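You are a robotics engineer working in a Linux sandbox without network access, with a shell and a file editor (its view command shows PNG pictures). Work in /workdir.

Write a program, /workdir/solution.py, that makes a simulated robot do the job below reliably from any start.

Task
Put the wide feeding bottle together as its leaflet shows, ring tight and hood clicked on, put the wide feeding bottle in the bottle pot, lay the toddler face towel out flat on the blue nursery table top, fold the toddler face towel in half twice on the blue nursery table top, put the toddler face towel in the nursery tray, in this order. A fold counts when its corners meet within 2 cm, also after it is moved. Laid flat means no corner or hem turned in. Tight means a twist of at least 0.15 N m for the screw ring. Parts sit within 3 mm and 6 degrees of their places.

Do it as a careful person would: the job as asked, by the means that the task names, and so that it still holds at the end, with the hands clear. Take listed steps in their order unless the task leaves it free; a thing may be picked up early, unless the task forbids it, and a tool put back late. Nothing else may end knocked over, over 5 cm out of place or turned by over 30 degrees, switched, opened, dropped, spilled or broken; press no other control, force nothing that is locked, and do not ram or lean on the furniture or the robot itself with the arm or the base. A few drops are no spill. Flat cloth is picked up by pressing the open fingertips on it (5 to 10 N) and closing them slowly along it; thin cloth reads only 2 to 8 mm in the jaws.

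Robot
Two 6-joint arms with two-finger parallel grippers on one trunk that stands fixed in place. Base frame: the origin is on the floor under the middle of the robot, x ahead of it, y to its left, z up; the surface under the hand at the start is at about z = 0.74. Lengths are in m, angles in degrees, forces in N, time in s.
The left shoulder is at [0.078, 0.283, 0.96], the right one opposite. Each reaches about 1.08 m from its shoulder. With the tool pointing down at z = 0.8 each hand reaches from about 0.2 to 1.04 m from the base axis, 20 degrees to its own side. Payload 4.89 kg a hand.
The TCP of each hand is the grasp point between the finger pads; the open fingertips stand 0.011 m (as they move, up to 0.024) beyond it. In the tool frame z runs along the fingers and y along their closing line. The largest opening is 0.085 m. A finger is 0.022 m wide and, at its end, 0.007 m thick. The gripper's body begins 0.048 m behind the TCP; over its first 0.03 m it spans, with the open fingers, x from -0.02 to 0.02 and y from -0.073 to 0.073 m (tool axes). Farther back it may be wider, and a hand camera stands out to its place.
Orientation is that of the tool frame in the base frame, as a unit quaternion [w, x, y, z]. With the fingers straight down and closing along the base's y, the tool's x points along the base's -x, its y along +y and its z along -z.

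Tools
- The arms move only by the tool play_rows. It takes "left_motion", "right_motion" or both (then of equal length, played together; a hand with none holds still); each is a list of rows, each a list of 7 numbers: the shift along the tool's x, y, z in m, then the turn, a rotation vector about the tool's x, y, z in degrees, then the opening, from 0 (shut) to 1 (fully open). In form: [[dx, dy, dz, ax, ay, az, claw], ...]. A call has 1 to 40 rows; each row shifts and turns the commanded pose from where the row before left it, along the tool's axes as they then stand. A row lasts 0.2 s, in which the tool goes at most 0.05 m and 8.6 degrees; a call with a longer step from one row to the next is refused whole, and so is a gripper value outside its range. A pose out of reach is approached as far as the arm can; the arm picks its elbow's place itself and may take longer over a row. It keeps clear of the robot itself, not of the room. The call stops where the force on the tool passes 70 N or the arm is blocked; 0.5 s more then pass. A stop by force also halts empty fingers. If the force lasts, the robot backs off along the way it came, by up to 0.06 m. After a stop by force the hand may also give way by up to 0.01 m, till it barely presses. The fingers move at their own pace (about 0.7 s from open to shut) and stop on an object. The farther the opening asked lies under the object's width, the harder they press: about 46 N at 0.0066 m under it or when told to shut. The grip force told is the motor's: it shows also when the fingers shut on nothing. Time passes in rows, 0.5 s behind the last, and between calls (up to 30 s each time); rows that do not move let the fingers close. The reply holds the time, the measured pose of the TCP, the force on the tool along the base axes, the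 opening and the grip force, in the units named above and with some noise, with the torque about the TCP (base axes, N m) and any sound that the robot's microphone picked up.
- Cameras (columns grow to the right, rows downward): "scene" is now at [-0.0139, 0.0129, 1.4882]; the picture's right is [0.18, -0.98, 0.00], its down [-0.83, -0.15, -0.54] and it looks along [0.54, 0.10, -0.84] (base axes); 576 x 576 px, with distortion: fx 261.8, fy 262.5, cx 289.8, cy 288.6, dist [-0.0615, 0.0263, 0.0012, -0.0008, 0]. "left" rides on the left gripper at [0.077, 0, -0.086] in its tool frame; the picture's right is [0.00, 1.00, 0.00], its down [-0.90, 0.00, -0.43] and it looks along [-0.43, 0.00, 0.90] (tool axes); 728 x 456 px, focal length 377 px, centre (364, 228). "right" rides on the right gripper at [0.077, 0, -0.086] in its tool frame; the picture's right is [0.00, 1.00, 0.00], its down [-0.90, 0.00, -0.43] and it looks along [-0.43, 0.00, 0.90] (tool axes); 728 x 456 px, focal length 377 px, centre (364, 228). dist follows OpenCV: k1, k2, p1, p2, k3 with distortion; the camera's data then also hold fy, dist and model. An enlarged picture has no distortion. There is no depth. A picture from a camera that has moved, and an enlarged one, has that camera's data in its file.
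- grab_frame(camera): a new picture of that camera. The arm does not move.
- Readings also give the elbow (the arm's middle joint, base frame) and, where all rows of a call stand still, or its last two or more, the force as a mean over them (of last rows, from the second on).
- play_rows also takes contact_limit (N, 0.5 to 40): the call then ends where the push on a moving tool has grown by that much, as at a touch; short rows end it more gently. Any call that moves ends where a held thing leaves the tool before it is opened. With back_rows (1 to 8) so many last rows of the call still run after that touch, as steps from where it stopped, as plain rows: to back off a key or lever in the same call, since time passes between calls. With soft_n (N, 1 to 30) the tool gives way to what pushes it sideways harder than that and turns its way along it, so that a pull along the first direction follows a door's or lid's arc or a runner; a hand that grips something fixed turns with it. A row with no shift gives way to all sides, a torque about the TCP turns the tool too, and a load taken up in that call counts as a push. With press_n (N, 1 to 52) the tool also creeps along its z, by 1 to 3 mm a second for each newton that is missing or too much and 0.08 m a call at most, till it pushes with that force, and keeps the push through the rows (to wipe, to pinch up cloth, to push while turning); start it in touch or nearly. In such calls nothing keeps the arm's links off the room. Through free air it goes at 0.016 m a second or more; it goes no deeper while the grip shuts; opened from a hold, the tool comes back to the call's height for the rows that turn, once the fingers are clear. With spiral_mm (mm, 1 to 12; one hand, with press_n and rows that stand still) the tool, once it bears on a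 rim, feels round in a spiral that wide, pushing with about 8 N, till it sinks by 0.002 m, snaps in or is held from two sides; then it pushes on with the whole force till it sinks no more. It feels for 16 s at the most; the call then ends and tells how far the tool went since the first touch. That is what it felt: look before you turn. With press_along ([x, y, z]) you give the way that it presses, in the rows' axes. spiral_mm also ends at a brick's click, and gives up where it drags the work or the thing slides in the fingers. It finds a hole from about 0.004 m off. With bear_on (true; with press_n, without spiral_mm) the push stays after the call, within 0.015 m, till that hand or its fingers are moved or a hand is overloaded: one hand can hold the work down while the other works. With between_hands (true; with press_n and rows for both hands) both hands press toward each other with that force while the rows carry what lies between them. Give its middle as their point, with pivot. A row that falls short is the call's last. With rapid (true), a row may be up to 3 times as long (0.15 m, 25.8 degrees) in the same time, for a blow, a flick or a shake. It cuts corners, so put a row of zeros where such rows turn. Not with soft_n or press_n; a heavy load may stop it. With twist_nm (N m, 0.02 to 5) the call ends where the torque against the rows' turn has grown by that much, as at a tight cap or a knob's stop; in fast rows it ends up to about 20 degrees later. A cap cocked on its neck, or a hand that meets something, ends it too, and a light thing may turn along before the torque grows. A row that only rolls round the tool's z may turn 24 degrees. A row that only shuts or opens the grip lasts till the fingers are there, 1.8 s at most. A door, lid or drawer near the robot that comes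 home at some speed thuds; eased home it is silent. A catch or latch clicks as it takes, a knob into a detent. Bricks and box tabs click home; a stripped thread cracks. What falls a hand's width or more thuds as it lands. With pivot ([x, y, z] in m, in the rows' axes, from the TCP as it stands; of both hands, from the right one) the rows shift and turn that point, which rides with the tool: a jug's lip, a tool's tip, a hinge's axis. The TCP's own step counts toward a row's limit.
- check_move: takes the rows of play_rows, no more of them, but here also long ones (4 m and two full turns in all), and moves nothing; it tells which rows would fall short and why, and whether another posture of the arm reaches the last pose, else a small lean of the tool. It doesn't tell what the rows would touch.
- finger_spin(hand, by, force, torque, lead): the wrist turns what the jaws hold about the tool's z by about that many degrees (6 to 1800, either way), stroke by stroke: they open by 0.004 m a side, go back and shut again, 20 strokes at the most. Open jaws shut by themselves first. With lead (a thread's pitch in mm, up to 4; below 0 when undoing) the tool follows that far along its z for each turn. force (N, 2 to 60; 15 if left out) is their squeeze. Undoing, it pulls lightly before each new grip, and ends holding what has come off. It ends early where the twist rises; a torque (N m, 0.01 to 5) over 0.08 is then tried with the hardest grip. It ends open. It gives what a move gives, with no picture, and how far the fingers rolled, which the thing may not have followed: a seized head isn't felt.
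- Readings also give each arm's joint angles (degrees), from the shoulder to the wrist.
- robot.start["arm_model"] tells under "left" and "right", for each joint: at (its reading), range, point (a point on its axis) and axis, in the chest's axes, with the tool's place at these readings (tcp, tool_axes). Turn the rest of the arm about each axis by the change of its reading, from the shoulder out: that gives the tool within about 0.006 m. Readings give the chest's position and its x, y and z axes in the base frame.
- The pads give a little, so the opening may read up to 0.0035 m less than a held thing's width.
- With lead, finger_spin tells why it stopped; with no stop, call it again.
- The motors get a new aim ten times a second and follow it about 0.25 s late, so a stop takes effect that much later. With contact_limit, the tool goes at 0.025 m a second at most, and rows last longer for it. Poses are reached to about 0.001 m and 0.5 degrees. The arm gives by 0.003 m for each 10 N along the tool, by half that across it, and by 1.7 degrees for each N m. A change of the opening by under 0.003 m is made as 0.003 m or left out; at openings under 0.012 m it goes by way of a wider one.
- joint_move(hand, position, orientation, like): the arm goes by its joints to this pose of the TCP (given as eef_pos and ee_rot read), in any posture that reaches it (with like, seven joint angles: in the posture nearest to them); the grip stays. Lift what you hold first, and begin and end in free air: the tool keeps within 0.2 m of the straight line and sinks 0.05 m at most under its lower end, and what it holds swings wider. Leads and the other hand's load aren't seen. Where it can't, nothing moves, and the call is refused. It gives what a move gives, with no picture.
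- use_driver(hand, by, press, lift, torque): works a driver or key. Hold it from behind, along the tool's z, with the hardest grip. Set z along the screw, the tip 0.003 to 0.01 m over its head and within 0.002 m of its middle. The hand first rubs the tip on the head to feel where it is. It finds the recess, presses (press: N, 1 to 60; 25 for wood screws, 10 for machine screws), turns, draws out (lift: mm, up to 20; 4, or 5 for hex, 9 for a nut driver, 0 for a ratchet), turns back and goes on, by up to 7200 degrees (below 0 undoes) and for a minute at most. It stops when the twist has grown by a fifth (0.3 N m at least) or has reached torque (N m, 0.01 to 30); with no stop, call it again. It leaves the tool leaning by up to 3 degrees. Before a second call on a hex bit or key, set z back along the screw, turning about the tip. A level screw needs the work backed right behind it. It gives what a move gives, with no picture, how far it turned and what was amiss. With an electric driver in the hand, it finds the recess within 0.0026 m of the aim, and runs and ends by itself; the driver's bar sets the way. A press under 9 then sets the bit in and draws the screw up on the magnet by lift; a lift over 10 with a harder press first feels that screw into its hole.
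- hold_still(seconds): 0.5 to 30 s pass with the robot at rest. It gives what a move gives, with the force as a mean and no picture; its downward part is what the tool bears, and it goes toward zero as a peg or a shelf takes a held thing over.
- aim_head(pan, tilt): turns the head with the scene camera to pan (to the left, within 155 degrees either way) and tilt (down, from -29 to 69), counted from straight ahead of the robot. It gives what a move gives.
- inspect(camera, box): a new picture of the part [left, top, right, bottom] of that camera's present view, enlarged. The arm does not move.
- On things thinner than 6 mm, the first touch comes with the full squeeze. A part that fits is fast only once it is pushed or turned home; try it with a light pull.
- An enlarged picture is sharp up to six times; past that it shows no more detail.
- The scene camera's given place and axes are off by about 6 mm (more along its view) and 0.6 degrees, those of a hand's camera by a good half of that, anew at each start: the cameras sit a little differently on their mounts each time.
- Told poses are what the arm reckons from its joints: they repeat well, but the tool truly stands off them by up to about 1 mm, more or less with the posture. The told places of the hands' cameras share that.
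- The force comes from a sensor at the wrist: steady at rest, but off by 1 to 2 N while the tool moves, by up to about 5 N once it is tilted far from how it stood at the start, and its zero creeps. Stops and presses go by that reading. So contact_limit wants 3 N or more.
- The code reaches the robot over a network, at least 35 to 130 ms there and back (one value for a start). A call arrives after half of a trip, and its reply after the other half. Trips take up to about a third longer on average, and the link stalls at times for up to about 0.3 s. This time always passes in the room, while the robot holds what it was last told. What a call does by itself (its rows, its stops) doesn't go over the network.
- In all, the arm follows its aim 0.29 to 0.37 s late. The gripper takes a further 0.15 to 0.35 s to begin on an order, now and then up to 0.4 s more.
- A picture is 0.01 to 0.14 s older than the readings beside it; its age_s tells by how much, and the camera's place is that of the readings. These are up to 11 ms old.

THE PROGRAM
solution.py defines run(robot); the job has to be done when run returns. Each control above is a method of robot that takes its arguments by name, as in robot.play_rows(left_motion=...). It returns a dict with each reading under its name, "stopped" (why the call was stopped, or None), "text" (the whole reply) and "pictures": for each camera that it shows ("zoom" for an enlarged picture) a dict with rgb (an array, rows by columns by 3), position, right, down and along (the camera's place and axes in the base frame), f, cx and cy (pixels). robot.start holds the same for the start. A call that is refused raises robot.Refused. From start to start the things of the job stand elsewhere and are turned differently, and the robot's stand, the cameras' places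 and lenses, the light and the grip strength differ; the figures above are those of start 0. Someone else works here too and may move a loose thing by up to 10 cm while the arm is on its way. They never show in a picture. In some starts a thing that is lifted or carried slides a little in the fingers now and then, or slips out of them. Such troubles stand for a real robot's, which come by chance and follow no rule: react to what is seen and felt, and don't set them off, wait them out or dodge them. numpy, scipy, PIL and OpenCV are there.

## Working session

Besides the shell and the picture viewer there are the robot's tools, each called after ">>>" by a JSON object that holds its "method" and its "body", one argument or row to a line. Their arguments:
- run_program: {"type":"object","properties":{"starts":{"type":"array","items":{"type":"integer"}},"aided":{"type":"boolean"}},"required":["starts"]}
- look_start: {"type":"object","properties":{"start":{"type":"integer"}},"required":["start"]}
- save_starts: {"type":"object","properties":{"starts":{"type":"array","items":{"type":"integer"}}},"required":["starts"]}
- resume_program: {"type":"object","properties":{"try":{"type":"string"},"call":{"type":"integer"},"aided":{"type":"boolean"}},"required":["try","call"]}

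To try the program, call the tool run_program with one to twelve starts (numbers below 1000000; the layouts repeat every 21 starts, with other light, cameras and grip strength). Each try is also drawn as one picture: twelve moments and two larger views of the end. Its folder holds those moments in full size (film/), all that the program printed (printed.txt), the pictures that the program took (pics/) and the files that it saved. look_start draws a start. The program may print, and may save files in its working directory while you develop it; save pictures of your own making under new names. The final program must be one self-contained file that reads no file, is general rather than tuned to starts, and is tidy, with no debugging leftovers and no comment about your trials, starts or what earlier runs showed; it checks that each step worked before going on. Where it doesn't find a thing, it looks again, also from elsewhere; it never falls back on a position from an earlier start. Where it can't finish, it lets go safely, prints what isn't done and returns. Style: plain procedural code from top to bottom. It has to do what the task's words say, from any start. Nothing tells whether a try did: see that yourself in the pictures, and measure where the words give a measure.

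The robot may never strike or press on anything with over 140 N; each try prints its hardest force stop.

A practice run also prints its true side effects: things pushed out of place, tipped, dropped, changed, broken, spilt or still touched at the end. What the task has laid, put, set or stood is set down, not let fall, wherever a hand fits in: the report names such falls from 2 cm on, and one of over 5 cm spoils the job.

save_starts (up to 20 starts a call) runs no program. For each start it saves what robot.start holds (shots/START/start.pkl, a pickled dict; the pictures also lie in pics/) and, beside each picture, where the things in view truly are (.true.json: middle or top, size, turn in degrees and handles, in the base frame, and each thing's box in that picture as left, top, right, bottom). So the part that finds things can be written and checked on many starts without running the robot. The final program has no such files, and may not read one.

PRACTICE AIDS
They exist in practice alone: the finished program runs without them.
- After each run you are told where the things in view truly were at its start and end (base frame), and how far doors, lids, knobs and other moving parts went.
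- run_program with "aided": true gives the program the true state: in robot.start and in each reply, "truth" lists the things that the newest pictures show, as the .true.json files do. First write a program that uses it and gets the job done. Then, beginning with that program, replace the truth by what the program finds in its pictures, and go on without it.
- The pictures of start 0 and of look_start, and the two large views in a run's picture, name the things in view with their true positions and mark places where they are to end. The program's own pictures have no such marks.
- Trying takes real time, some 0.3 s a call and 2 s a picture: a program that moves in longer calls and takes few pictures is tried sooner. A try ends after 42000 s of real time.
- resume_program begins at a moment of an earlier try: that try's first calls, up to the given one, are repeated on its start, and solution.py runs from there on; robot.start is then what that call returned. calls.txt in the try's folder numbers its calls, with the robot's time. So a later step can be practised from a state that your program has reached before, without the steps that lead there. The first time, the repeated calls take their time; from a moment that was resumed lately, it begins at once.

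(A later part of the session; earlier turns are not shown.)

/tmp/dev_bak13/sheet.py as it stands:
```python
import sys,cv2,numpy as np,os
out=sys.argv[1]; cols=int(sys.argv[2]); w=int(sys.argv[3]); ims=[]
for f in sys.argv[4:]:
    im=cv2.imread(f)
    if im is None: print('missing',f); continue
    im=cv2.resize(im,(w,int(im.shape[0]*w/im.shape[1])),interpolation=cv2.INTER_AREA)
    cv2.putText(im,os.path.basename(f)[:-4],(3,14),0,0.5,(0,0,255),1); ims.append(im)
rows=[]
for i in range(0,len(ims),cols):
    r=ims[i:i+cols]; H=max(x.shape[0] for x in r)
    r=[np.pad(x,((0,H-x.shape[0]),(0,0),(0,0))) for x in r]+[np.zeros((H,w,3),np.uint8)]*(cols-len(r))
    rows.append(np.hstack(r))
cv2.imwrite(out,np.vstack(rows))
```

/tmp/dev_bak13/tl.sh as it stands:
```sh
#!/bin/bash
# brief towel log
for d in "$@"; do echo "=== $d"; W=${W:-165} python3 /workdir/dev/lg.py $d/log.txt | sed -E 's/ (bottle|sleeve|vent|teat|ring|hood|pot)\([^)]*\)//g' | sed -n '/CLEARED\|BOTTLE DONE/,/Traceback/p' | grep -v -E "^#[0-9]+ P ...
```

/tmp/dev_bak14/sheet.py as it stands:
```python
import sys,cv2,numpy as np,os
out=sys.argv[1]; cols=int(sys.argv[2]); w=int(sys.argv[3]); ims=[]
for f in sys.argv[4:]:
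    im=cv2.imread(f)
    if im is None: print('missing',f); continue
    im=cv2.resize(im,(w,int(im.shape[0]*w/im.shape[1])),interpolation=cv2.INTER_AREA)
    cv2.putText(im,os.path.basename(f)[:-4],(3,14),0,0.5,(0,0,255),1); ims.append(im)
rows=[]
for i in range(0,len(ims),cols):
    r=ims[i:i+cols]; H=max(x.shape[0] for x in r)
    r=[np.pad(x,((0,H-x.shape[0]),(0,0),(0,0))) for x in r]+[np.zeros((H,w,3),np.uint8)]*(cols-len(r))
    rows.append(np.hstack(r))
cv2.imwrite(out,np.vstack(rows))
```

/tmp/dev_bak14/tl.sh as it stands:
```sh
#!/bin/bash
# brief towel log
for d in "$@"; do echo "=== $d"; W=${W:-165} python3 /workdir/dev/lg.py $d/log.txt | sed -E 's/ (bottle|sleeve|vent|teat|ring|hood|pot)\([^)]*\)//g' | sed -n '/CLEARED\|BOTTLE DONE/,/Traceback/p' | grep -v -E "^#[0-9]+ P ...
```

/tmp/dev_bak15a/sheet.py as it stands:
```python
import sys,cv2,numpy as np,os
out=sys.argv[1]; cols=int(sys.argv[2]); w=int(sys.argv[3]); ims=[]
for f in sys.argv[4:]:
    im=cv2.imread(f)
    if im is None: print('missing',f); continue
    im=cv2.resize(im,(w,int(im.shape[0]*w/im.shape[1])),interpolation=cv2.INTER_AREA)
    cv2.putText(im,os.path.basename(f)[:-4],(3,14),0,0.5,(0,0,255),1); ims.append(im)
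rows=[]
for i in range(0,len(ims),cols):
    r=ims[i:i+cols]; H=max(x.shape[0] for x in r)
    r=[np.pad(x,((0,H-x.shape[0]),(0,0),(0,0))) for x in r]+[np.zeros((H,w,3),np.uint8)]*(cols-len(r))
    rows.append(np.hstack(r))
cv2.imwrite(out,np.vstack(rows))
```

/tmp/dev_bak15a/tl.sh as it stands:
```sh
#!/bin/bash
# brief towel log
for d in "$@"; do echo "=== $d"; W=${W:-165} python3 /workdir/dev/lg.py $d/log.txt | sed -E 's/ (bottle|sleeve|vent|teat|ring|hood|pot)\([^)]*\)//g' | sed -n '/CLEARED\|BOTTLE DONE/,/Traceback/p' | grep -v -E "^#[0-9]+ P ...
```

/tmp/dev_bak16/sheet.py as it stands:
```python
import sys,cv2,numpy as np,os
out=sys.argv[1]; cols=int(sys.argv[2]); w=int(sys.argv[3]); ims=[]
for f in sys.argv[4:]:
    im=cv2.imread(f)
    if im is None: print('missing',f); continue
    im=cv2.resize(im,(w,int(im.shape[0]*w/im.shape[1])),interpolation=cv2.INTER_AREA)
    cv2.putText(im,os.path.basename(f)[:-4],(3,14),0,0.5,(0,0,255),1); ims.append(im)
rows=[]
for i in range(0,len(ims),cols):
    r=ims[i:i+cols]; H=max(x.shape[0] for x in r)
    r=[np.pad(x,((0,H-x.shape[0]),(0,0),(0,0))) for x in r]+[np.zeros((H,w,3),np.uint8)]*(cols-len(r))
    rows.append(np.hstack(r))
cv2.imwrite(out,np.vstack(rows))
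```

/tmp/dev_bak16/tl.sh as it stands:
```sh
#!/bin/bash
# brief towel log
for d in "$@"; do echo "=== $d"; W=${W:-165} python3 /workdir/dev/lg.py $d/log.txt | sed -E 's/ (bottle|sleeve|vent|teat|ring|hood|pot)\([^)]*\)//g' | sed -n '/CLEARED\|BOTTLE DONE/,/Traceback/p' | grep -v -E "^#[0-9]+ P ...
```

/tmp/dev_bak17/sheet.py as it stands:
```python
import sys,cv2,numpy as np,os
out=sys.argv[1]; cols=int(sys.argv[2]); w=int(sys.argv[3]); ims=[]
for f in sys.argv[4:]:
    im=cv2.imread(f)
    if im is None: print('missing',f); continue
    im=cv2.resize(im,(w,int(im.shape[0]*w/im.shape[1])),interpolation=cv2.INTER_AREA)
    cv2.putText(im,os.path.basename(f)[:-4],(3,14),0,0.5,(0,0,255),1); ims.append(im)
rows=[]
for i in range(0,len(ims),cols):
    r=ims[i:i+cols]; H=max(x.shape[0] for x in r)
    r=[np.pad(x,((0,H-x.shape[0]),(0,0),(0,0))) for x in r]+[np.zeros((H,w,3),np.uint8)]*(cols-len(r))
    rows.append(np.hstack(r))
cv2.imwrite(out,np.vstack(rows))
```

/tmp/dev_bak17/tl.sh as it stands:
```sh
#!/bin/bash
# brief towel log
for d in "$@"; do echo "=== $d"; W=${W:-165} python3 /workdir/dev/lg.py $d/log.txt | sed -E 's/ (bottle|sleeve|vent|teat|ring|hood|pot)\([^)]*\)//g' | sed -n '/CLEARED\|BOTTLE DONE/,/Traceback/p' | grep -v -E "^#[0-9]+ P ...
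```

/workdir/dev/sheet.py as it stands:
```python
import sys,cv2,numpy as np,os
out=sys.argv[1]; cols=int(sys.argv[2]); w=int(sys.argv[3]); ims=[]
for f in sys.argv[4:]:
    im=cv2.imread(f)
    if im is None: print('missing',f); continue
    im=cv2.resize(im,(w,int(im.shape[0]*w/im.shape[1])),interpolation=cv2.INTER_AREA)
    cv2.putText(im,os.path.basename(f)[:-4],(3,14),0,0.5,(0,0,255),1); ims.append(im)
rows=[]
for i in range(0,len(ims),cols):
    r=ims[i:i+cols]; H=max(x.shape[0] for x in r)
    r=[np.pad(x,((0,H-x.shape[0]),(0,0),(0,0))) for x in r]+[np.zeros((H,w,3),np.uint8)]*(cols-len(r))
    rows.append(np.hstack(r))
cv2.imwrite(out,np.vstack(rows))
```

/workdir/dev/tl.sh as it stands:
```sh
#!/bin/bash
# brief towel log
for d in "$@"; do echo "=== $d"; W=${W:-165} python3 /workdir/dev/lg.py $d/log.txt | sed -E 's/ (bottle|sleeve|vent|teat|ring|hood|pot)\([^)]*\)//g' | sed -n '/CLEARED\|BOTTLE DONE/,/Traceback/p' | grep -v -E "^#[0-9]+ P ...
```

```bash
cd /workdir; W=200 dev/tl.sh runs/042_start110 | grep -v "tip " | cut -c1-200
```

```text
=== runs/042_start110
BOTTLE DONE
 look_at_towel area 0.0182 (602,457|108) (615,326|110) (698,324|122) (731,386|130) (734,418|138) (739,419|36) (752,462|99) (639,480|105)
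 pinch_corners => False
 look_at_towel area 0.0167 (589,312|110) (666,309|127) (700,371|134) (702,401|141) (710,402|32) (718,444|94) (612,460|103) (577,438|117)
 change_hands length 0.133
 take_diagonal => True
 draw_taut 0.430
#190 364s draw_out:1513 L(670.5,273,819.7) o3.5 F-0.2 R(670.3,-126.4,819.6) o3.5 F0.8
 corner_below d(-1.9,4.1) 92
 pinch_corners => True
 draw_taut 0.318
 hangs_open => True
#208 396s draw_out:1513 L(707,229.2,779.7) o3.5 F0.5 R(704.6,-83.6,778.4) o3.9 F0.8
 look_at_towel area 0.0864 (472,-75|90) (741,-100|87) (777,216|85) (524,255|91)
 can_fold => True
 corner_below d(-0.9,-0.6) 91
 corner_below d(-6.1,0.1) 95
 outermost (777.9,219.2) way(-99.3,12.1)
 outermost (734.3,-104.3) way(-99.3,12.1)
#223 419s swing_over:1653 L(595.9,216.4,801.4) o4.3 F0.2 R(548,-81.1,800.8) o4.3 F0.5
 fold_gauge l (532,252) front 68 d 137 side 27
 fold_gauge r (471,-78) front 77 d 146 side 8
#226 421s swing_over:1668 L(589.3,215.3,800.4) o4.3 F0.3 R(530,-83.6,800.5) o4.3 F0.8
 fold_gauge l (532,249) front 61 d 136 side 26
 fold_gauge r (464,-81) front 66 d 138 side 6
#229 422s swing_over:1668 L(585.1,213.2,801.3) o4.3 F-0.3 R(513.2,-85.5,799.8) o4.3 F0.6
 fold_gauge l (532,246) front 56 d 132 side 26
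 fold_gauge r (457,-82) front 56 d 137 side 4
#232 424s swing_over:1668 L(584.6,210.2,801) o4.3 F0.1 R(500.3,-86.4,800.7) o4.3 F-0.4
 fold_gauge l (532,243) front 56 d 130 side 26
 fold_gauge r (455,-83) front 45 d 131 side 2
#235 425s swing_over:1668 L(584.3,208.2,801) o4.3 F0.1 R(498.3,-86.5,800.9) o4.3 F0.2
#236 427s fold_lengthwise:1725 L(575.5,209.4,783.8) o3.9 F-0.2 R(490.6,-86.3,782.6) o4.3 F1.8
#239 PICl>
 stacked_corners l at(532,243) (1,-20) (-7,-2) (-8,-1)
#240 PICr>
 stacked_corners r at(455,-83) (3,19) (3,19) (3,19)
 fold_lengthwise => 5,9,19,3
 look_at_towel area 0.0442 (453,-97|97) (584,-109|95) (664,201|76) (538,237|89)
 corner_below d(13.5,-0.1) 99
 outermost (533.9,241.6) way(-24.9,-96.8)
 outermost (533.9,241.6) way(-24.9,-96.8)
 outermost (533.9,241.6) way(-24.9,-96.8)
#253 452s swing_over:1653 L(522.1,-28.1,811.5) o6.2 F0.5
 fold_gauge l (447,-99) front 88 d 201 side 55
#255 453s swing_over:1668 L(523.2,-47,811.6) o6.2 F0.2
 fold_gauge l (448,-98) front 68 d 191 side 60
#257 454s swing_over:1668 L(522.9,-55,811.5) o6.2 F0
 fold_gauge l (449,-98) front 60 d 189 side 61
#259 456s swing_over:1668 L(523,-54.9,811.6) o6.2 F0.1
#260 457s fold_across:1761 L(522.9,-55.6,791.9) o6.2 F1.5
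 stacked_corners l at(449,-98) (-7,-1) (-2,3) (-2,3)
 fold_across => 24
 look_at_towel area 0.0244 (456,-99|100) (593,-122|83) (622,38|94) (496,75|96)
 corner_below d(-10.9,5.1) 93
 pinch_corners => True
#276 479s take_up:1595 R(486.4,162.7,829.6) o6.2 F0.3
 look_at_towel area 0.0367 (440,-44|95) (569,-64|92) (502,246|116) (443,228|116)
 corner_below d(-7.9,2.1) 94
 pinch_corners => True
 change_hands length 0.361
 take_diagonal => True
 draw_taut 0.439
#317 550s draw_out:1513 L(670.8,276.7,819.4) o3.1 F-0.2 R(672.8,-131.1,819.5) o2.7 F1.2
 corner_below d(-0.8,-3) 91
 pinch_corners => True
 draw_taut 0.295
 hangs_open => True
#334 578s draw_out:1513 L(705.5,218.6,779) o4.7 F0.6 R(707.6,-72.4,779.6) o2.3 F0
 look_at_towel area 0.0813 (553,-103|96) (762,-61|86) (742,245|87) (482,219|91)
 can_fold => False
 corner_below d(-0.3,2.7) 88
 corner_below d(0,-3.5) 95
 pinch_corners => True
 draw_taut 0.308
 hangs_open => True
#355 612s draw_out:1513 L(705.9,226.4,779.8) o4.3 F1.3 R(708.1,-79.8,780.6) o3.9 F1
 look_at_towel area 0.0888 (484,-103|94) (752,-89|88) (741,243|88) (481,229|94)
 can_fold => True
 corner_below d(-6.4,-3.5) 99
 corner_below d(-5.6,-2) 93
 outermost (735.3,243.1) way(-99.9,-5.1)
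 outermost (747.4,-94.5) way(-99.9,-5.1)
#370 636s swing_over:1653 L(557.4,203.3,799.7) o4.7 F0.4 R(562,-99.4,801.2) o3.1 F1.3
 fold_gauge l (486,232) front 70 d 132 side 32
 fold_gauge r (484,-103) front 78 d 154 side 1
#373 638s swing_over:1668 L(557.2,207.2,799.7) o4.7 F-0.1 R(544.1,-99.6,801.2) o2.7 F1.8
 fold_gauge l (486,232) front 70 d 132 side 28
 fold_gauge r (484,-102) front 60 d 148 side -0
#376 640s swing_over:1668 L(557.1,207.2,799.6) o4.7 F0.3 R(525.9,-97.7,801.1) o2.7 F2
 fold_gauge l (486,232) front 70 d 132 side 28
 fold_gauge r (483,-101) front 43 d 138 side 1
#379 641s swing_over:1668 L(557.7,206.4,799.4) o4.7 F0.3 R(513.1,-97.8,800.8) o2.7 F1.7
 fold_gauge l (486,232) front 70 d 132 side 28
 fold_gauge r (478,-99) front 36 d 134 side 0
#382 642s swing_over:1668 L(557.7,206.3,799.4) o4.7 F0.2 R(507.3,-97.2,800.3) o3.1 F1.5
 fold_gauge l (487,232) front 70 d 133 side 28
 fold_gauge r (475,-98) front 32 d 135 side -1
#385 643s swing_over:1668 L(556.3,207.3,799.5) o4.7 F0.3 R(504.3,-95.3,800.6) o2.7 F1.3
#386 645s fold_lengthwise:1725 L(548.7,206.3,782.1) o4.7 F0.5 R(496.5,-95.8,782.5) o2.7 F2.3
#389 PICl>
 stacked_corners l at(487,232) (1,-7) (2,-10) (-3,3)
#390 PICr>
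 stacked_corners r at(475,-98) (-1,11) (-1,10) (-2,11)
 fold_lengthwise => 14,4,11,-1
 look_at_towel area 0.0439 (480,-105|99) (605,-104|90) (620,228|82) (489,231|93)
 corner_below d(3.7,-0.9) 89
 outermost (487.2,235.5) way(-4.6,-99.9)
 outermost (487.2,235.5) way(-4.6,-99.9)
 outermost (487.2,235.5) way(-4.6,-99.9)
#403 668s swing_over:1653 L(533.7,-24.9,811.8) o8.2 F-0.2
 fold_gauge l (474,-106) front 84 d 182 side 56
#405 669s swing_over:1668 L(535.7,-42.9,812) o8.2 F-0.2
 fold_gauge l (473,-112) front 72 d 179 side 60
#407 670s swing_over:1668 L(535.1,-54.7,811.6) o8.2 F-0.1
 fold_gauge l (473,-114) front 62 d 180 side 60
#409 672s swing_over:1668 L(535.2,-56.6,811.4) o8.2 F-0.2
#410 672s fold_across:1761 L(534.1,-57,793.3) o8.2 F2
 stacked_corners l at(473,-114) (-33,3) (-6,-2) (-15,2)
 fold_across => 29
 look_at_towel area 0.0217 (480,-109|99) (607,-111|90) (620,-72|155) (628,27|93) (487,48|91)
 corner_below d(-6.3,0.2) 90
 pinch_corners => True
 change_hands length 0.274
 change_hands length 0.255
 change_hands length 0.235
 change_hands length 0.243
 take_diagonal => True
 draw_taut 0.441
#492 796s draw_out:1513 L(671.7,278.8,819.7) o1.6 F0.2 R(672.4,-133.7,820.2) o2.0 F1.3
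 corner_below d(-3.9,11.1) 91
 pinch_corners => True
 draw_taut 0.309
 hangs_open => False
#510 824s see_saw:1543 L(592.2,77.6,1009.6) o1.6 F-1.1 R(591.9,-74,1243.9) o3.9 F1.4
#511 825s see_saw:1545 L(592.4,76.9,1010.2) o1.6 F-1.8 R(592,-74.2,1244.2) o3.9 F1.6
 draw_taut 0.311
 hangs_open => True
#516 837s draw_out:1513 L(706.8,225.9,779.6) o2.0 F0.7 R(707,-80.2,778.6) o3.9 F1.1
 look_at_towel area 0.0848 (486,-44|89) (748,-100|90) (815,122|134) (843,191|81) (589,270|94)
 can_fold => False
 corner_below d(-1.2,1.7) 95
 corner_below d(-1.9,-1.9) 90
 pinch_corners => True
 draw_taut 0.305
 hangs_open => True
#537 873s draw_out:1513 L(706.1,223.9,778.8) o3.9 F0.3 R(706,-77.2,780.2) o3.9 F1.4
 look_at_towel area 0.0886 (481,-92|94) (746,-91|86) (748,242|85) (479,241|90)
 can_fold => True
 corner_below d(-8.6,-4.4) 95
 corner_below d(-5.3,-0.2) 93
 outermost (740.6,240.7) way(-100,-0.3)
 outermost (741.5,-94.2) way(-100,-0.3)
#552 895s swing_over:1653 L(555.5,212.3,800.7) o4.7 F-0.2 R(557.3,-90.8,802.1) o4.7 F1.6
 fold_gauge l (494,245) front 61 d 125 side 33
 fold_gauge r (481,-92) front 76 d 143 side 1
#555 897s swing_over:1668 L(555.9,215.4,800.1) o4.7 F0.3 R(540.4,-89.8,801.7) o4.7 F1.7
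 fold_gauge l (495,244) front 61 d 124 side 29
 fold_gauge r (479,-91) front 61 d 134 side 1
#558 898s swing_over:1668 L(555.8,215.3,800.1) o4.7 F0.3 R(538.8,-90.1,801.9) o4.7 F1.4
#559 900s fold_lengthwise:1725 L(547.8,216,782.4) o4.3 F1.1 R(530.6,-89.9,783.5) o4.3 F3
#562 PICl>
 stacked_corners l at(495,244) (11,-16) (10,-17) (-3,3)
#563 PICr>
 stacked_corners r at(479,-91) (-11,15) (-1,2) (-12,15)
 fold_lengthwise => 5,14,15,-11
 look_at_towel area 0.0453 (501,-105|124) (612,-99|90) (622,238|84) (497,243|121) (482,220|149) (478,-84|138)
 corner_below d(14.3,2.4) 122
 outermost (484,245.9) way(-1.6,-100)
 outermost (484,245.9) way(-1.6,-100)
 outermost (484,245.9) way(-1.6,-100)
#576 924s swing_over:1653 L(538.8,-20.2,811.8) o6.6 F-0.4
 fold_gauge l (479,-104) front 84 d 201 side 58
#578 926s swing_over:1668 L(541.9,-37.9,811.8) o6.6 F-0.1
 fold_gauge l (480,-103) front 66 d 189 side 60
#580 927s swing_over:1668 L(542.3,-43.9,811.9) o6.6 F0.4
 fold_gauge l (480,-102) front 60 d 187 side 61
#582 928s swing_over:1668 L(542.3,-43.9,811.9) o6.6 F0.3
#583 929s fold_across:1761 L(542.4,-43.8,791.9) o6.6 F0.6
 stacked_corners l at(480,-102) (-7,-10) (-6,-1) (-7,0)
 fold_across => 19
 look_at_towel area 0.0243 (487,-97|122) (628,-95|82) (616,64|101) (483,70|97)
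#599 959s lay_folded:1781 R(644.3,-257.8,815.9) o12.1 F0.2
#600 960s lay_folded:1781 R(644.5,-221.6,792) o12.1 F0.4
 look_at_towel area 0.0258 (580,-340|117) (727,-347|73) (710,-183|117) (575,-171|88) (556,-315|116)
 put_in_tray => inf
 look_at_towel area 0.0269 (567,-321|119) (592,-347|114) (743,-353|73) (727,-190|116) (586,-176|89)
 corner_below d(-21.8,10.4) 117
 pinch_corners => False
 look_at_towel area 0.0244 (599,-311|108) (744,-325|74) (737,-165|113) (606,-145|91)
 change_hands length 0.184
 take_diagonal => True
 draw_taut 0.438
#664 1058s draw_out:1513 L(650.9,290.5,820.3) o2.3 F-0.1 R(652.3,-116.4,820.5) o2.0 F2.4
 corner_below d(1.1,-9.3) 96
 pinch_corners => True
 draw_taut 0.295
 hangs_open => False
#681 1081s see_saw:1543 L(581.3,154.2,1228.4) o4.7 F-0.3 R(581.4,3.9,1010.1) o2.0 F3.9
#682 1083s see_saw:1545 L(581.3,154.3,1228.9) o4.7 F-0.1 R(581.9,3.4,1009.8) o2.0 F3
 draw_taut 0.297
 hangs_open => True
#687 1094s draw_out:1513 L(684.8,234.3,779.8) o4.7 F0.6 R(686.6,-58.2,780.3) o2.0 F1.9
Traceback (most recent call last):
```

```bash
cd /workdir/runs/042_start108; ls | grep -E "^1(3[0-9]|6[0-9]|7[0-9]|8[0-5]).*jpg"; python3 ../../dev/sheet.py /tmp/a.png 3 600 134*.jpg 167*.jpg 168*.jpg 172*.jpg 176*.jpg 178*.jpg; cat printed.txt | head; grep -n "hood" calls.txt | head -3
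```

```text
134_r_bring_over_bottle_mount_hood.jpg
160_r_close_on_fetch.jpg
167_s_find_part_stand_up.jpg
168_s_survey_find_part.jpg
170_r_find_part_stand_up.jpg
172_r_find_part_stand_up.jpg
174_r_find_part_stand_up.jpg
176_r_find_part_stand_up.jpg
178_r_find_part_stand_up.jpg
180_r_find_part_stand_up.jpg
182_r_find_part_stand_up.jpg
184_s_look_at_towel_spread_towel.jpg
185_s_survey_look_at_towel.jpg
GIVEUP the hood is not to be seen
e "solution.py", line 1938, in shot
    robot.inspect(camera='scene',box=box)
    ~~~~~~~~~~~~~^^^^^^^^^^^^^^^^^^^^^^^^
  File "solution.py", line 1893, in call
    if _tm.time()-_T0>CAP: raise RuntimeError('wall cap')
                           ^^^^^^^^^^^^^^^^^^^^^^^^^^^^^^
RuntimeError: wall cap
```

View /tmp/a.png

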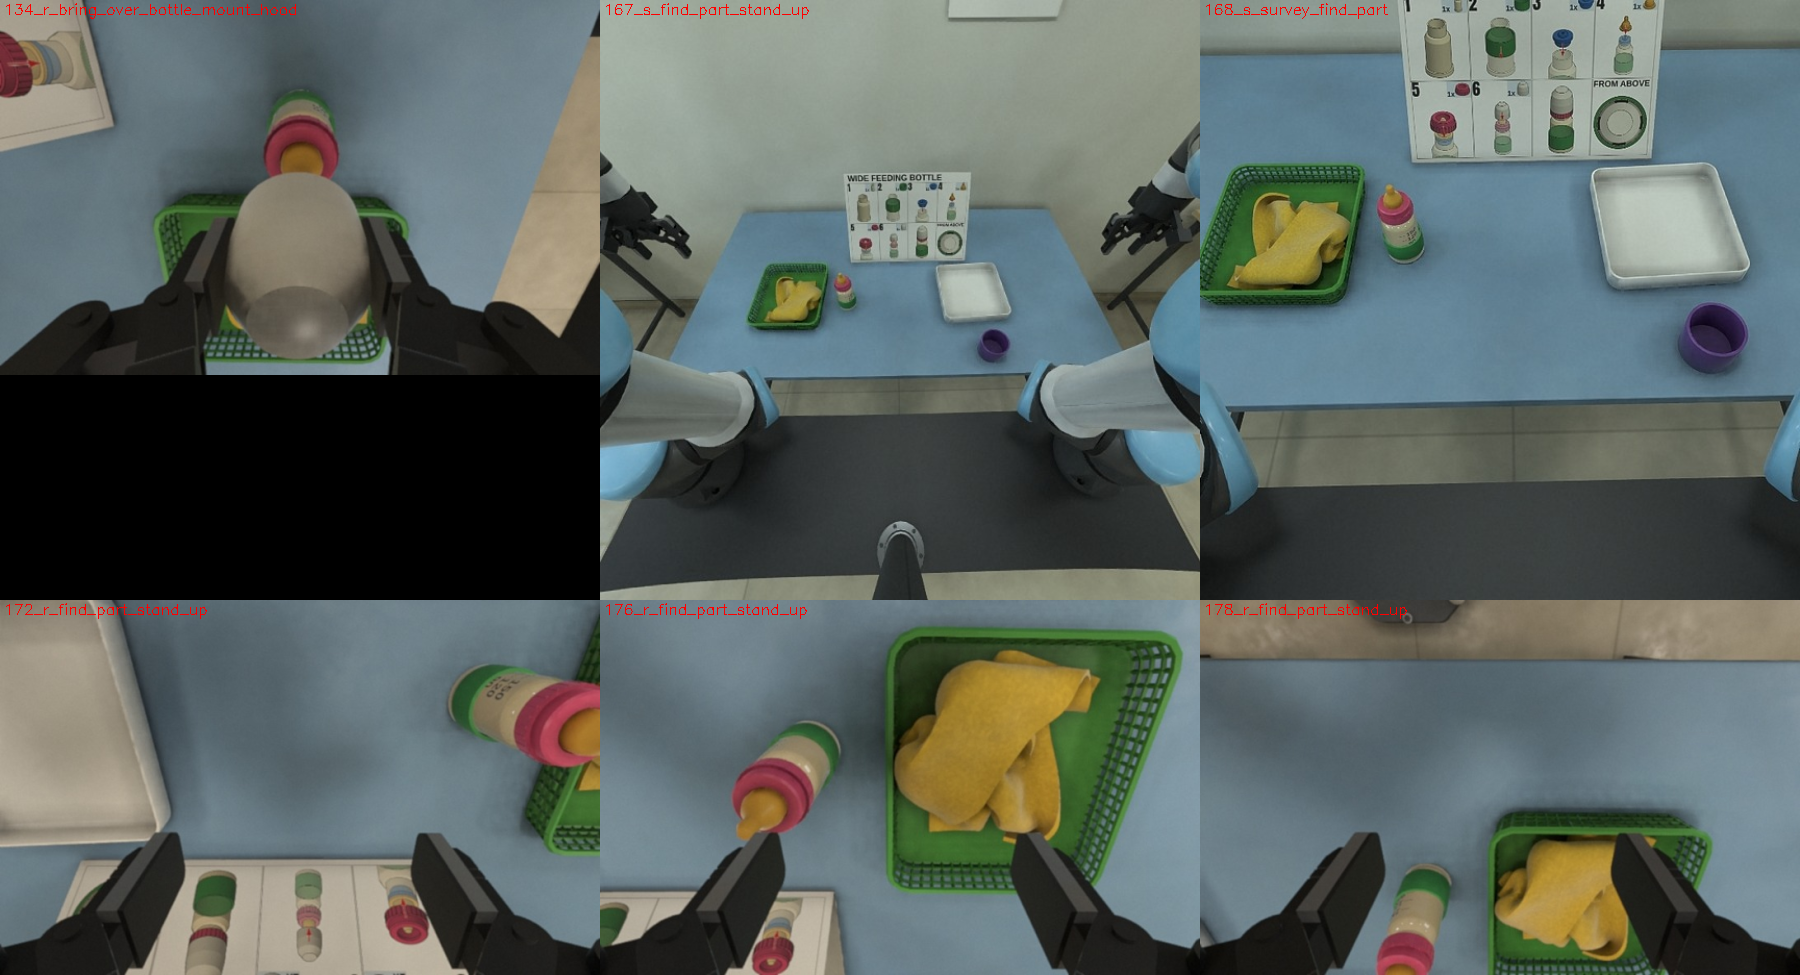

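```bash
cd /workdir; for s in 113 116 119 108 110 112 121 123; do echo == $s; grep -E "mount_hood" runs/042_start$s/log.txt | grep -E "lower_to_seat|mount_hood:|rock" | cut -c1-190 | head -6; grep -E "tighten_ring:1021|left the tool|thud" runs/042_start$s/log.txt | cut -c1-170;  done; sed -n '/#10[0-9] /,/#119 /p' runs/042_start108/log.txt | cut -c1-200 | head -30
```

```text
== 113
#135 261s lower_to_seat:846<mount_hood<experiment R(376.9,146.6,902.1) o50.5 F(-0.7,-0.1,-0.1) T(-1,-9,0) {'contact_limit': 4} 
#136 263s lower_to_seat:849<mount_hood<experiment R(376.9,146.8,881.6) o50.5 F(-0.7,-0.2,0.2) T(2,-8,-1) {'contact_limit': 4} row 9 (right hand): touch
#137 265s mount_hood:1041<experiment R(377.2,147.1,873.4) o50.5 F(-2.4,-0.9,20) T(-1,-10,-7) {'press_n': 35}  heard: snap
#138 266s mount_hood:1044<experiment R(377.1,146,880.9) o50.2 F(-0.5,0,-2)  
#80 137s close_on:764<fetch<bring_over_bottle R(702,66,774.2) o23.6 F(-1.4,0.4,-0.3)  row 1 (right hand): the held thing left the tool
#123 239s tighten_ring:1021<experiment R(376.7,146,855.5) o48.6 F(-0.7,0.3,0.3) T(-2,-11,1) {'contact_limit': 4} row 11 (right hand): touch
== 116
#119 244s lower_to_seat:846<mount_hood<experiment R(361.4,238.3,902.6) o50.3 F(-0.1,-0.6,0.2) T(10,-1,1) {'contact_limit': 4} 
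#120 247s lower_to_seat:849<mount_hood<experiment R(361.6,238.8,881.5) o50.3 F(-0.4,0.1,1) T(2,-4,0) {'contact_limit': 4} row 9 (right hand): touch
#121 248s mount_hood:1041<experiment R(361.7,239.2,873.6) o50.3 F(-0.2,-1.4,20.2) T(5,-1,5) {'press_n': 35}  heard: snap
#122 249s mount_hood:1044<experiment R(361.2,237.8,880.7) o50.3 F(-0.3,-0.1,-1.5)  
#107 221s tighten_ring:1021<experiment R(361.6,238.8,855.4) o48.8 F(-0.1,-0.3,1.3) T(1,1,2) {'contact_limit': 4} row 10 (right hand): touch
== 119
#142 304s lower_to_seat:846<mount_hood<experiment R(462.2,-110.4,901.8) o50.5 F(-0.1,-0.3,-0.3) T(5,-2,1) {'contact_limit': 4} 
#143 306s lower_to_seat:849<mount_hood<experiment R(462.5,-110.2,880.8) o50.5 F(-0.2,-0.1,0.5) T(2,-5,2) {'contact_limit': 4} row 9 (right hand): touch
#144 308s mount_hood:1041<experiment R(463.3,-110.1,879.8) o50.5 F(-4,-0.8,33.4) T(-6,14,2) {'press_n': 35} 
#145 309s mount_hood:1041<experiment R(463.1,-110.1,873.5) o50.5 F(-5.8,-1.7,37.1) T(1,25,0) {'press_n': 45}  heard: snap
#146 310s mount_hood:1044<experiment R(462.1,-110.6,879.4) o50.5 F(0.4,-0.2,-1.4)  
#116 255s tighten_ring:1021<experiment R(461.9,-110.3,854.2) o50.5 F(0.6,0.2,-0.3) T(2,3,1) {'contact_limit': 4} row 10 (right hand): touch
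== 108
#135 261s lower_to_seat:846<mount_hood<experiment R(533.8,163.3,901.5) o49.6 F(0.2,0.3,0.1) T(-4,4,1) {'contact_limit': 4} 
#136 264s lower_to_seat:849<mount_hood<experiment R(533.7,163.2,874.9) o49.6 F(-0.3,0.2,0.7) T(-3,-4,2) {'contact_limit': 4} 
#122 238s tighten_ring:1021<experiment R(533.2,163.3,854.7) o49.2 F(0.2,0,0.6) T(1,4,3) {'contact_limit': 4} row 10 (right hand): touch
#164 314s carry:656<bring_over_bottle<mount_hood R(531,163.6,960.3) o5.2 F(0.5,0,0.1)  row 13 (right hand): the held thing left the tool heard: thud
#165 316s lose:640<carry<bring_over_bottle R(530.9,163.5,960.3) o60.0 F(0.4,-0.3,0.1)   heard: thud
== 110
#142 276s lower_to_seat:846<mount_hood<experiment R(478.3,206.7,903.1) o49.9 F(0.3,-0.4,0.8) T(8,5,1) {'contact_limit': 4} 
#143 278s lower_to_seat:849<mount_hood<experiment R(478.1,206.9,881.5) o49.9 F(0.2,0.4,1.6) T(-5,3,1) {'contact_limit': 4} row 9 (right hand): touch
#144 280s mount_hood:1041<experiment R(478.8,207.8,878.1) o49.9 F(-2.7,-3.4,28.4) T(-6,12,6) {'press_n': 35}  heard: snap
#145 280s mount_hood:1044<experiment R(478,206.7,881.1) o49.9 F(0.6,0.7,-0.3)  
#116 228s tighten_ring:1021<experiment R(478.2,206.4,855.1) o50.3 F(1,-0.4,1.7) T(7,13,1) {'contact_limit': 4} row 10 (right hand): touch
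== 112
#148 288s lower_to_seat:846<mount_hood<experiment R(531.9,-213,902.5) o50.3 F(-0.1,-0.3,0) T(5,-1,0) {'contact_limit': 4} 
#149 290s lower_to_seat:849<mount_hood<experiment R(531.8,-213.3,881.3) o50.3 F(-0.2,-0.1,1.3) T(2,1,1) {'contact_limit': 4} row 9 (right hand): touch
#150 292s mount_hood:1041<experiment R(532.2,-213.1,876.5) o50.3 F(-4.9,0,24.7) T(7,11,4) {'press_n': 35}  heard: snap
#151 293s mount_hood:1044<experiment R(531.5,-213.3,883.1) o50.3 F(-0.3,-0.1,-1)  
#135 266s tighten_ring:1021<experiment R(531.7,-213.7,856.4) o48.8 F(-0.2,0.2,1) T(1,-4,0) {'contact_limit': 4} row 10 (right hand): touch
== 121
#124 241s lower_to_seat:846<mount_hood<experiment R(508,-217.6,902.2) o50.0 F(0.3,-0.1,0.6) T(1,4,2) {'contact_limit': 4} 
#125 243s lower_to_seat:849<mount_hood<experiment R(508,-217.7,880.9) o50.0 F(0.3,0.9,0.9) T(-12,6,2) {'contact_limit': 4} row 9 (right hand): touch
#126 245s mount_hood:1041<experiment R(508.3,-217.2,878.3) o50.0 F(-3.6,-1.8,29.5) T(-2,14,6) {'press_n': 35}  heard: snap
#127 246s mount_hood:1044<experiment R(507.2,-217.2,883.2) o50.0 F(1.2,0.3,-1.6)  
#111 219s tighten_ring:1021<experiment R(508,-217.8,856.4) o49.3 F(0.1,0.4,1.5) T(-2,-5,3) {'contact_limit': 4} row 10 (right hand): touch
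== 123
#175 328s lower_to_seat:846<mount_hood<experiment R(532.3,-195,902) o50.3 F(0.5,-0.5,0) T(7,8,3) {'contact_limit': 4} 
#176 329s line_up:405<lower_to_seat<mount_hood R(531,-196.3,902.1) o50.3 F(0.1,-0.2,0.1)  
#177 332s lower_to_seat:849<mount_hood<experiment R(530.9,-196,880.3) o50.3 F(-0.6,-0.1,1.1) T(2,-8,3) {'contact_limit': 4} row 9 (right hand): touch
#178 333s mount_hood:1041<experiment R(531.4,-196,877.2) o50.3 F(-4.6,-1.4,29) T(2,8,6) {'press_n': 35}  heard: snap
#179 334s mount_hood:1044<experiment R(530.5,-196.8,882.5) o50.3 F(-0.1,-0.7,-0.6)  
#127 215s set_down:670<fetch<bring_over_bottle L(692.7,65.9,792.2) o37.8 F(0.5,0.9,0.9) T(-11,8,-1) {'contact_limit': 4} row 1 (left hand): the held thing left the tool
#161 303s tighten_ring:1021<experiment R(531.6,-195.9,857) o48.8 F(0.4,-0.4,0.7) T(5,5,2) {'contact_limit': 4} row 10 (right hand): touch
#100 164s start_ring:952<experiment R(536.2,163.9,860.5) o50.4 F(-0.2,-1,6.3) T(3,-3,3) {'press_n': 8} 
#101 PIC 101_r_start_ring_experiment
    find_near sleeve 0.47 d(0,1)
#102 166s start_ring:955<experiment R(536.4,163.9,880.9) o50.4 F(-0.4,0,-0.8)  
#103 PIC 103_r_start_ring_experiment
    find_near sleeve 0.48 d(0,0.5)
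#104 169s tighten_ring:1000<experiment R(550,-50.6,1038.9) o50.4 F(-0.4,0.1,-1)  
#105 172s tighten_ring:1006<experiment L(513.7,92.8,1044.6) o85.2 F(-1.4,-2.4,1.2)  
#106 176s tighten_ring:1007<experiment L(551.4,-49.7,978.2) o48.8 F(-4.7,-1.4,1)  
#107 181s turn_ring:971<tighten_ring<experiment R(550.5,-49.9,1039.3) o50.4 F(0.4,0.4,0.5)  
#108 182s turn_ring:973<tighten_ring<experiment R(550.6,-50.2,1038.8) o50.4 F(-0.1,-0.2,0) T(17,-12,-16) {'twist_nm': 0.25} row 4 (right hand): the torque grew by the amount asked
#109 188s turn_ring:971<reseat_ring<tighten_ring R(550.9,-50.2,1039.1) o50.4 F(3.5,0.4,0.3)  
#110 191s turn_ring:973<reseat_ring<tighten_ring R(551.5,-50.8,1041.2) o50.4 F(2.7,-2.4,-0.1)  
#111 196s reseat_ring:985<tighten_ring<experiment R(551.6,-50.5,1041.3) o50.4 F(2.7,-1.5,2.5)  
#112 198s reseat_ring:986<tighten_ring<experiment R(551.2,-51.7,1039.1) o50.4 F(1.8,-3.7,3.6) T(-12,10,4) {'press_n': 4} 
#113 202s turn_ring:971<tighten_ring<experiment R(550.3,-50.2,1037.9) o48.8 F(-1.8,-0.8,0.4)  
#114 208s turn_ring:973<tighten_ring<experiment R(551,-51.7,1035.4) o48.8 F(0.1,-2.9,0.7) T(-17,15,1) {'twist_nm': 0.25} 
#115 214s turn_ring:971<tighten_ring<experiment R(550.7,-50.6,1035.2) o50.4 F(-0.4,-1.3,0.6)  
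#116 219s turn_ring:973<tighten_ring<experiment R(550.9,-51,1033.3) o50.4 F(-0.6,-2.5,0.2) T(-30,-44,-2) {'twist_nm': 0.25} 
#117 225s turn_ring:971<tighten_ring<experiment R(550.7,-50.7,1033) o50.4 F(-1,-1.7,1.5)  
#118 228s turn_ring:973<tighten_ring<experiment R(551.1,-50.9,1032.1) o49.2 F(-0.1,0.1,0.2) T(1,2,-22) {'twist_nm': 0.25} row 13 (right hand): the torque grew by the amount asked
#119 231s tighten_ring:1018<experiment L(514.5,92.7,1043.9) o85.2 F(-1.7,-1.6,0.4)  
```

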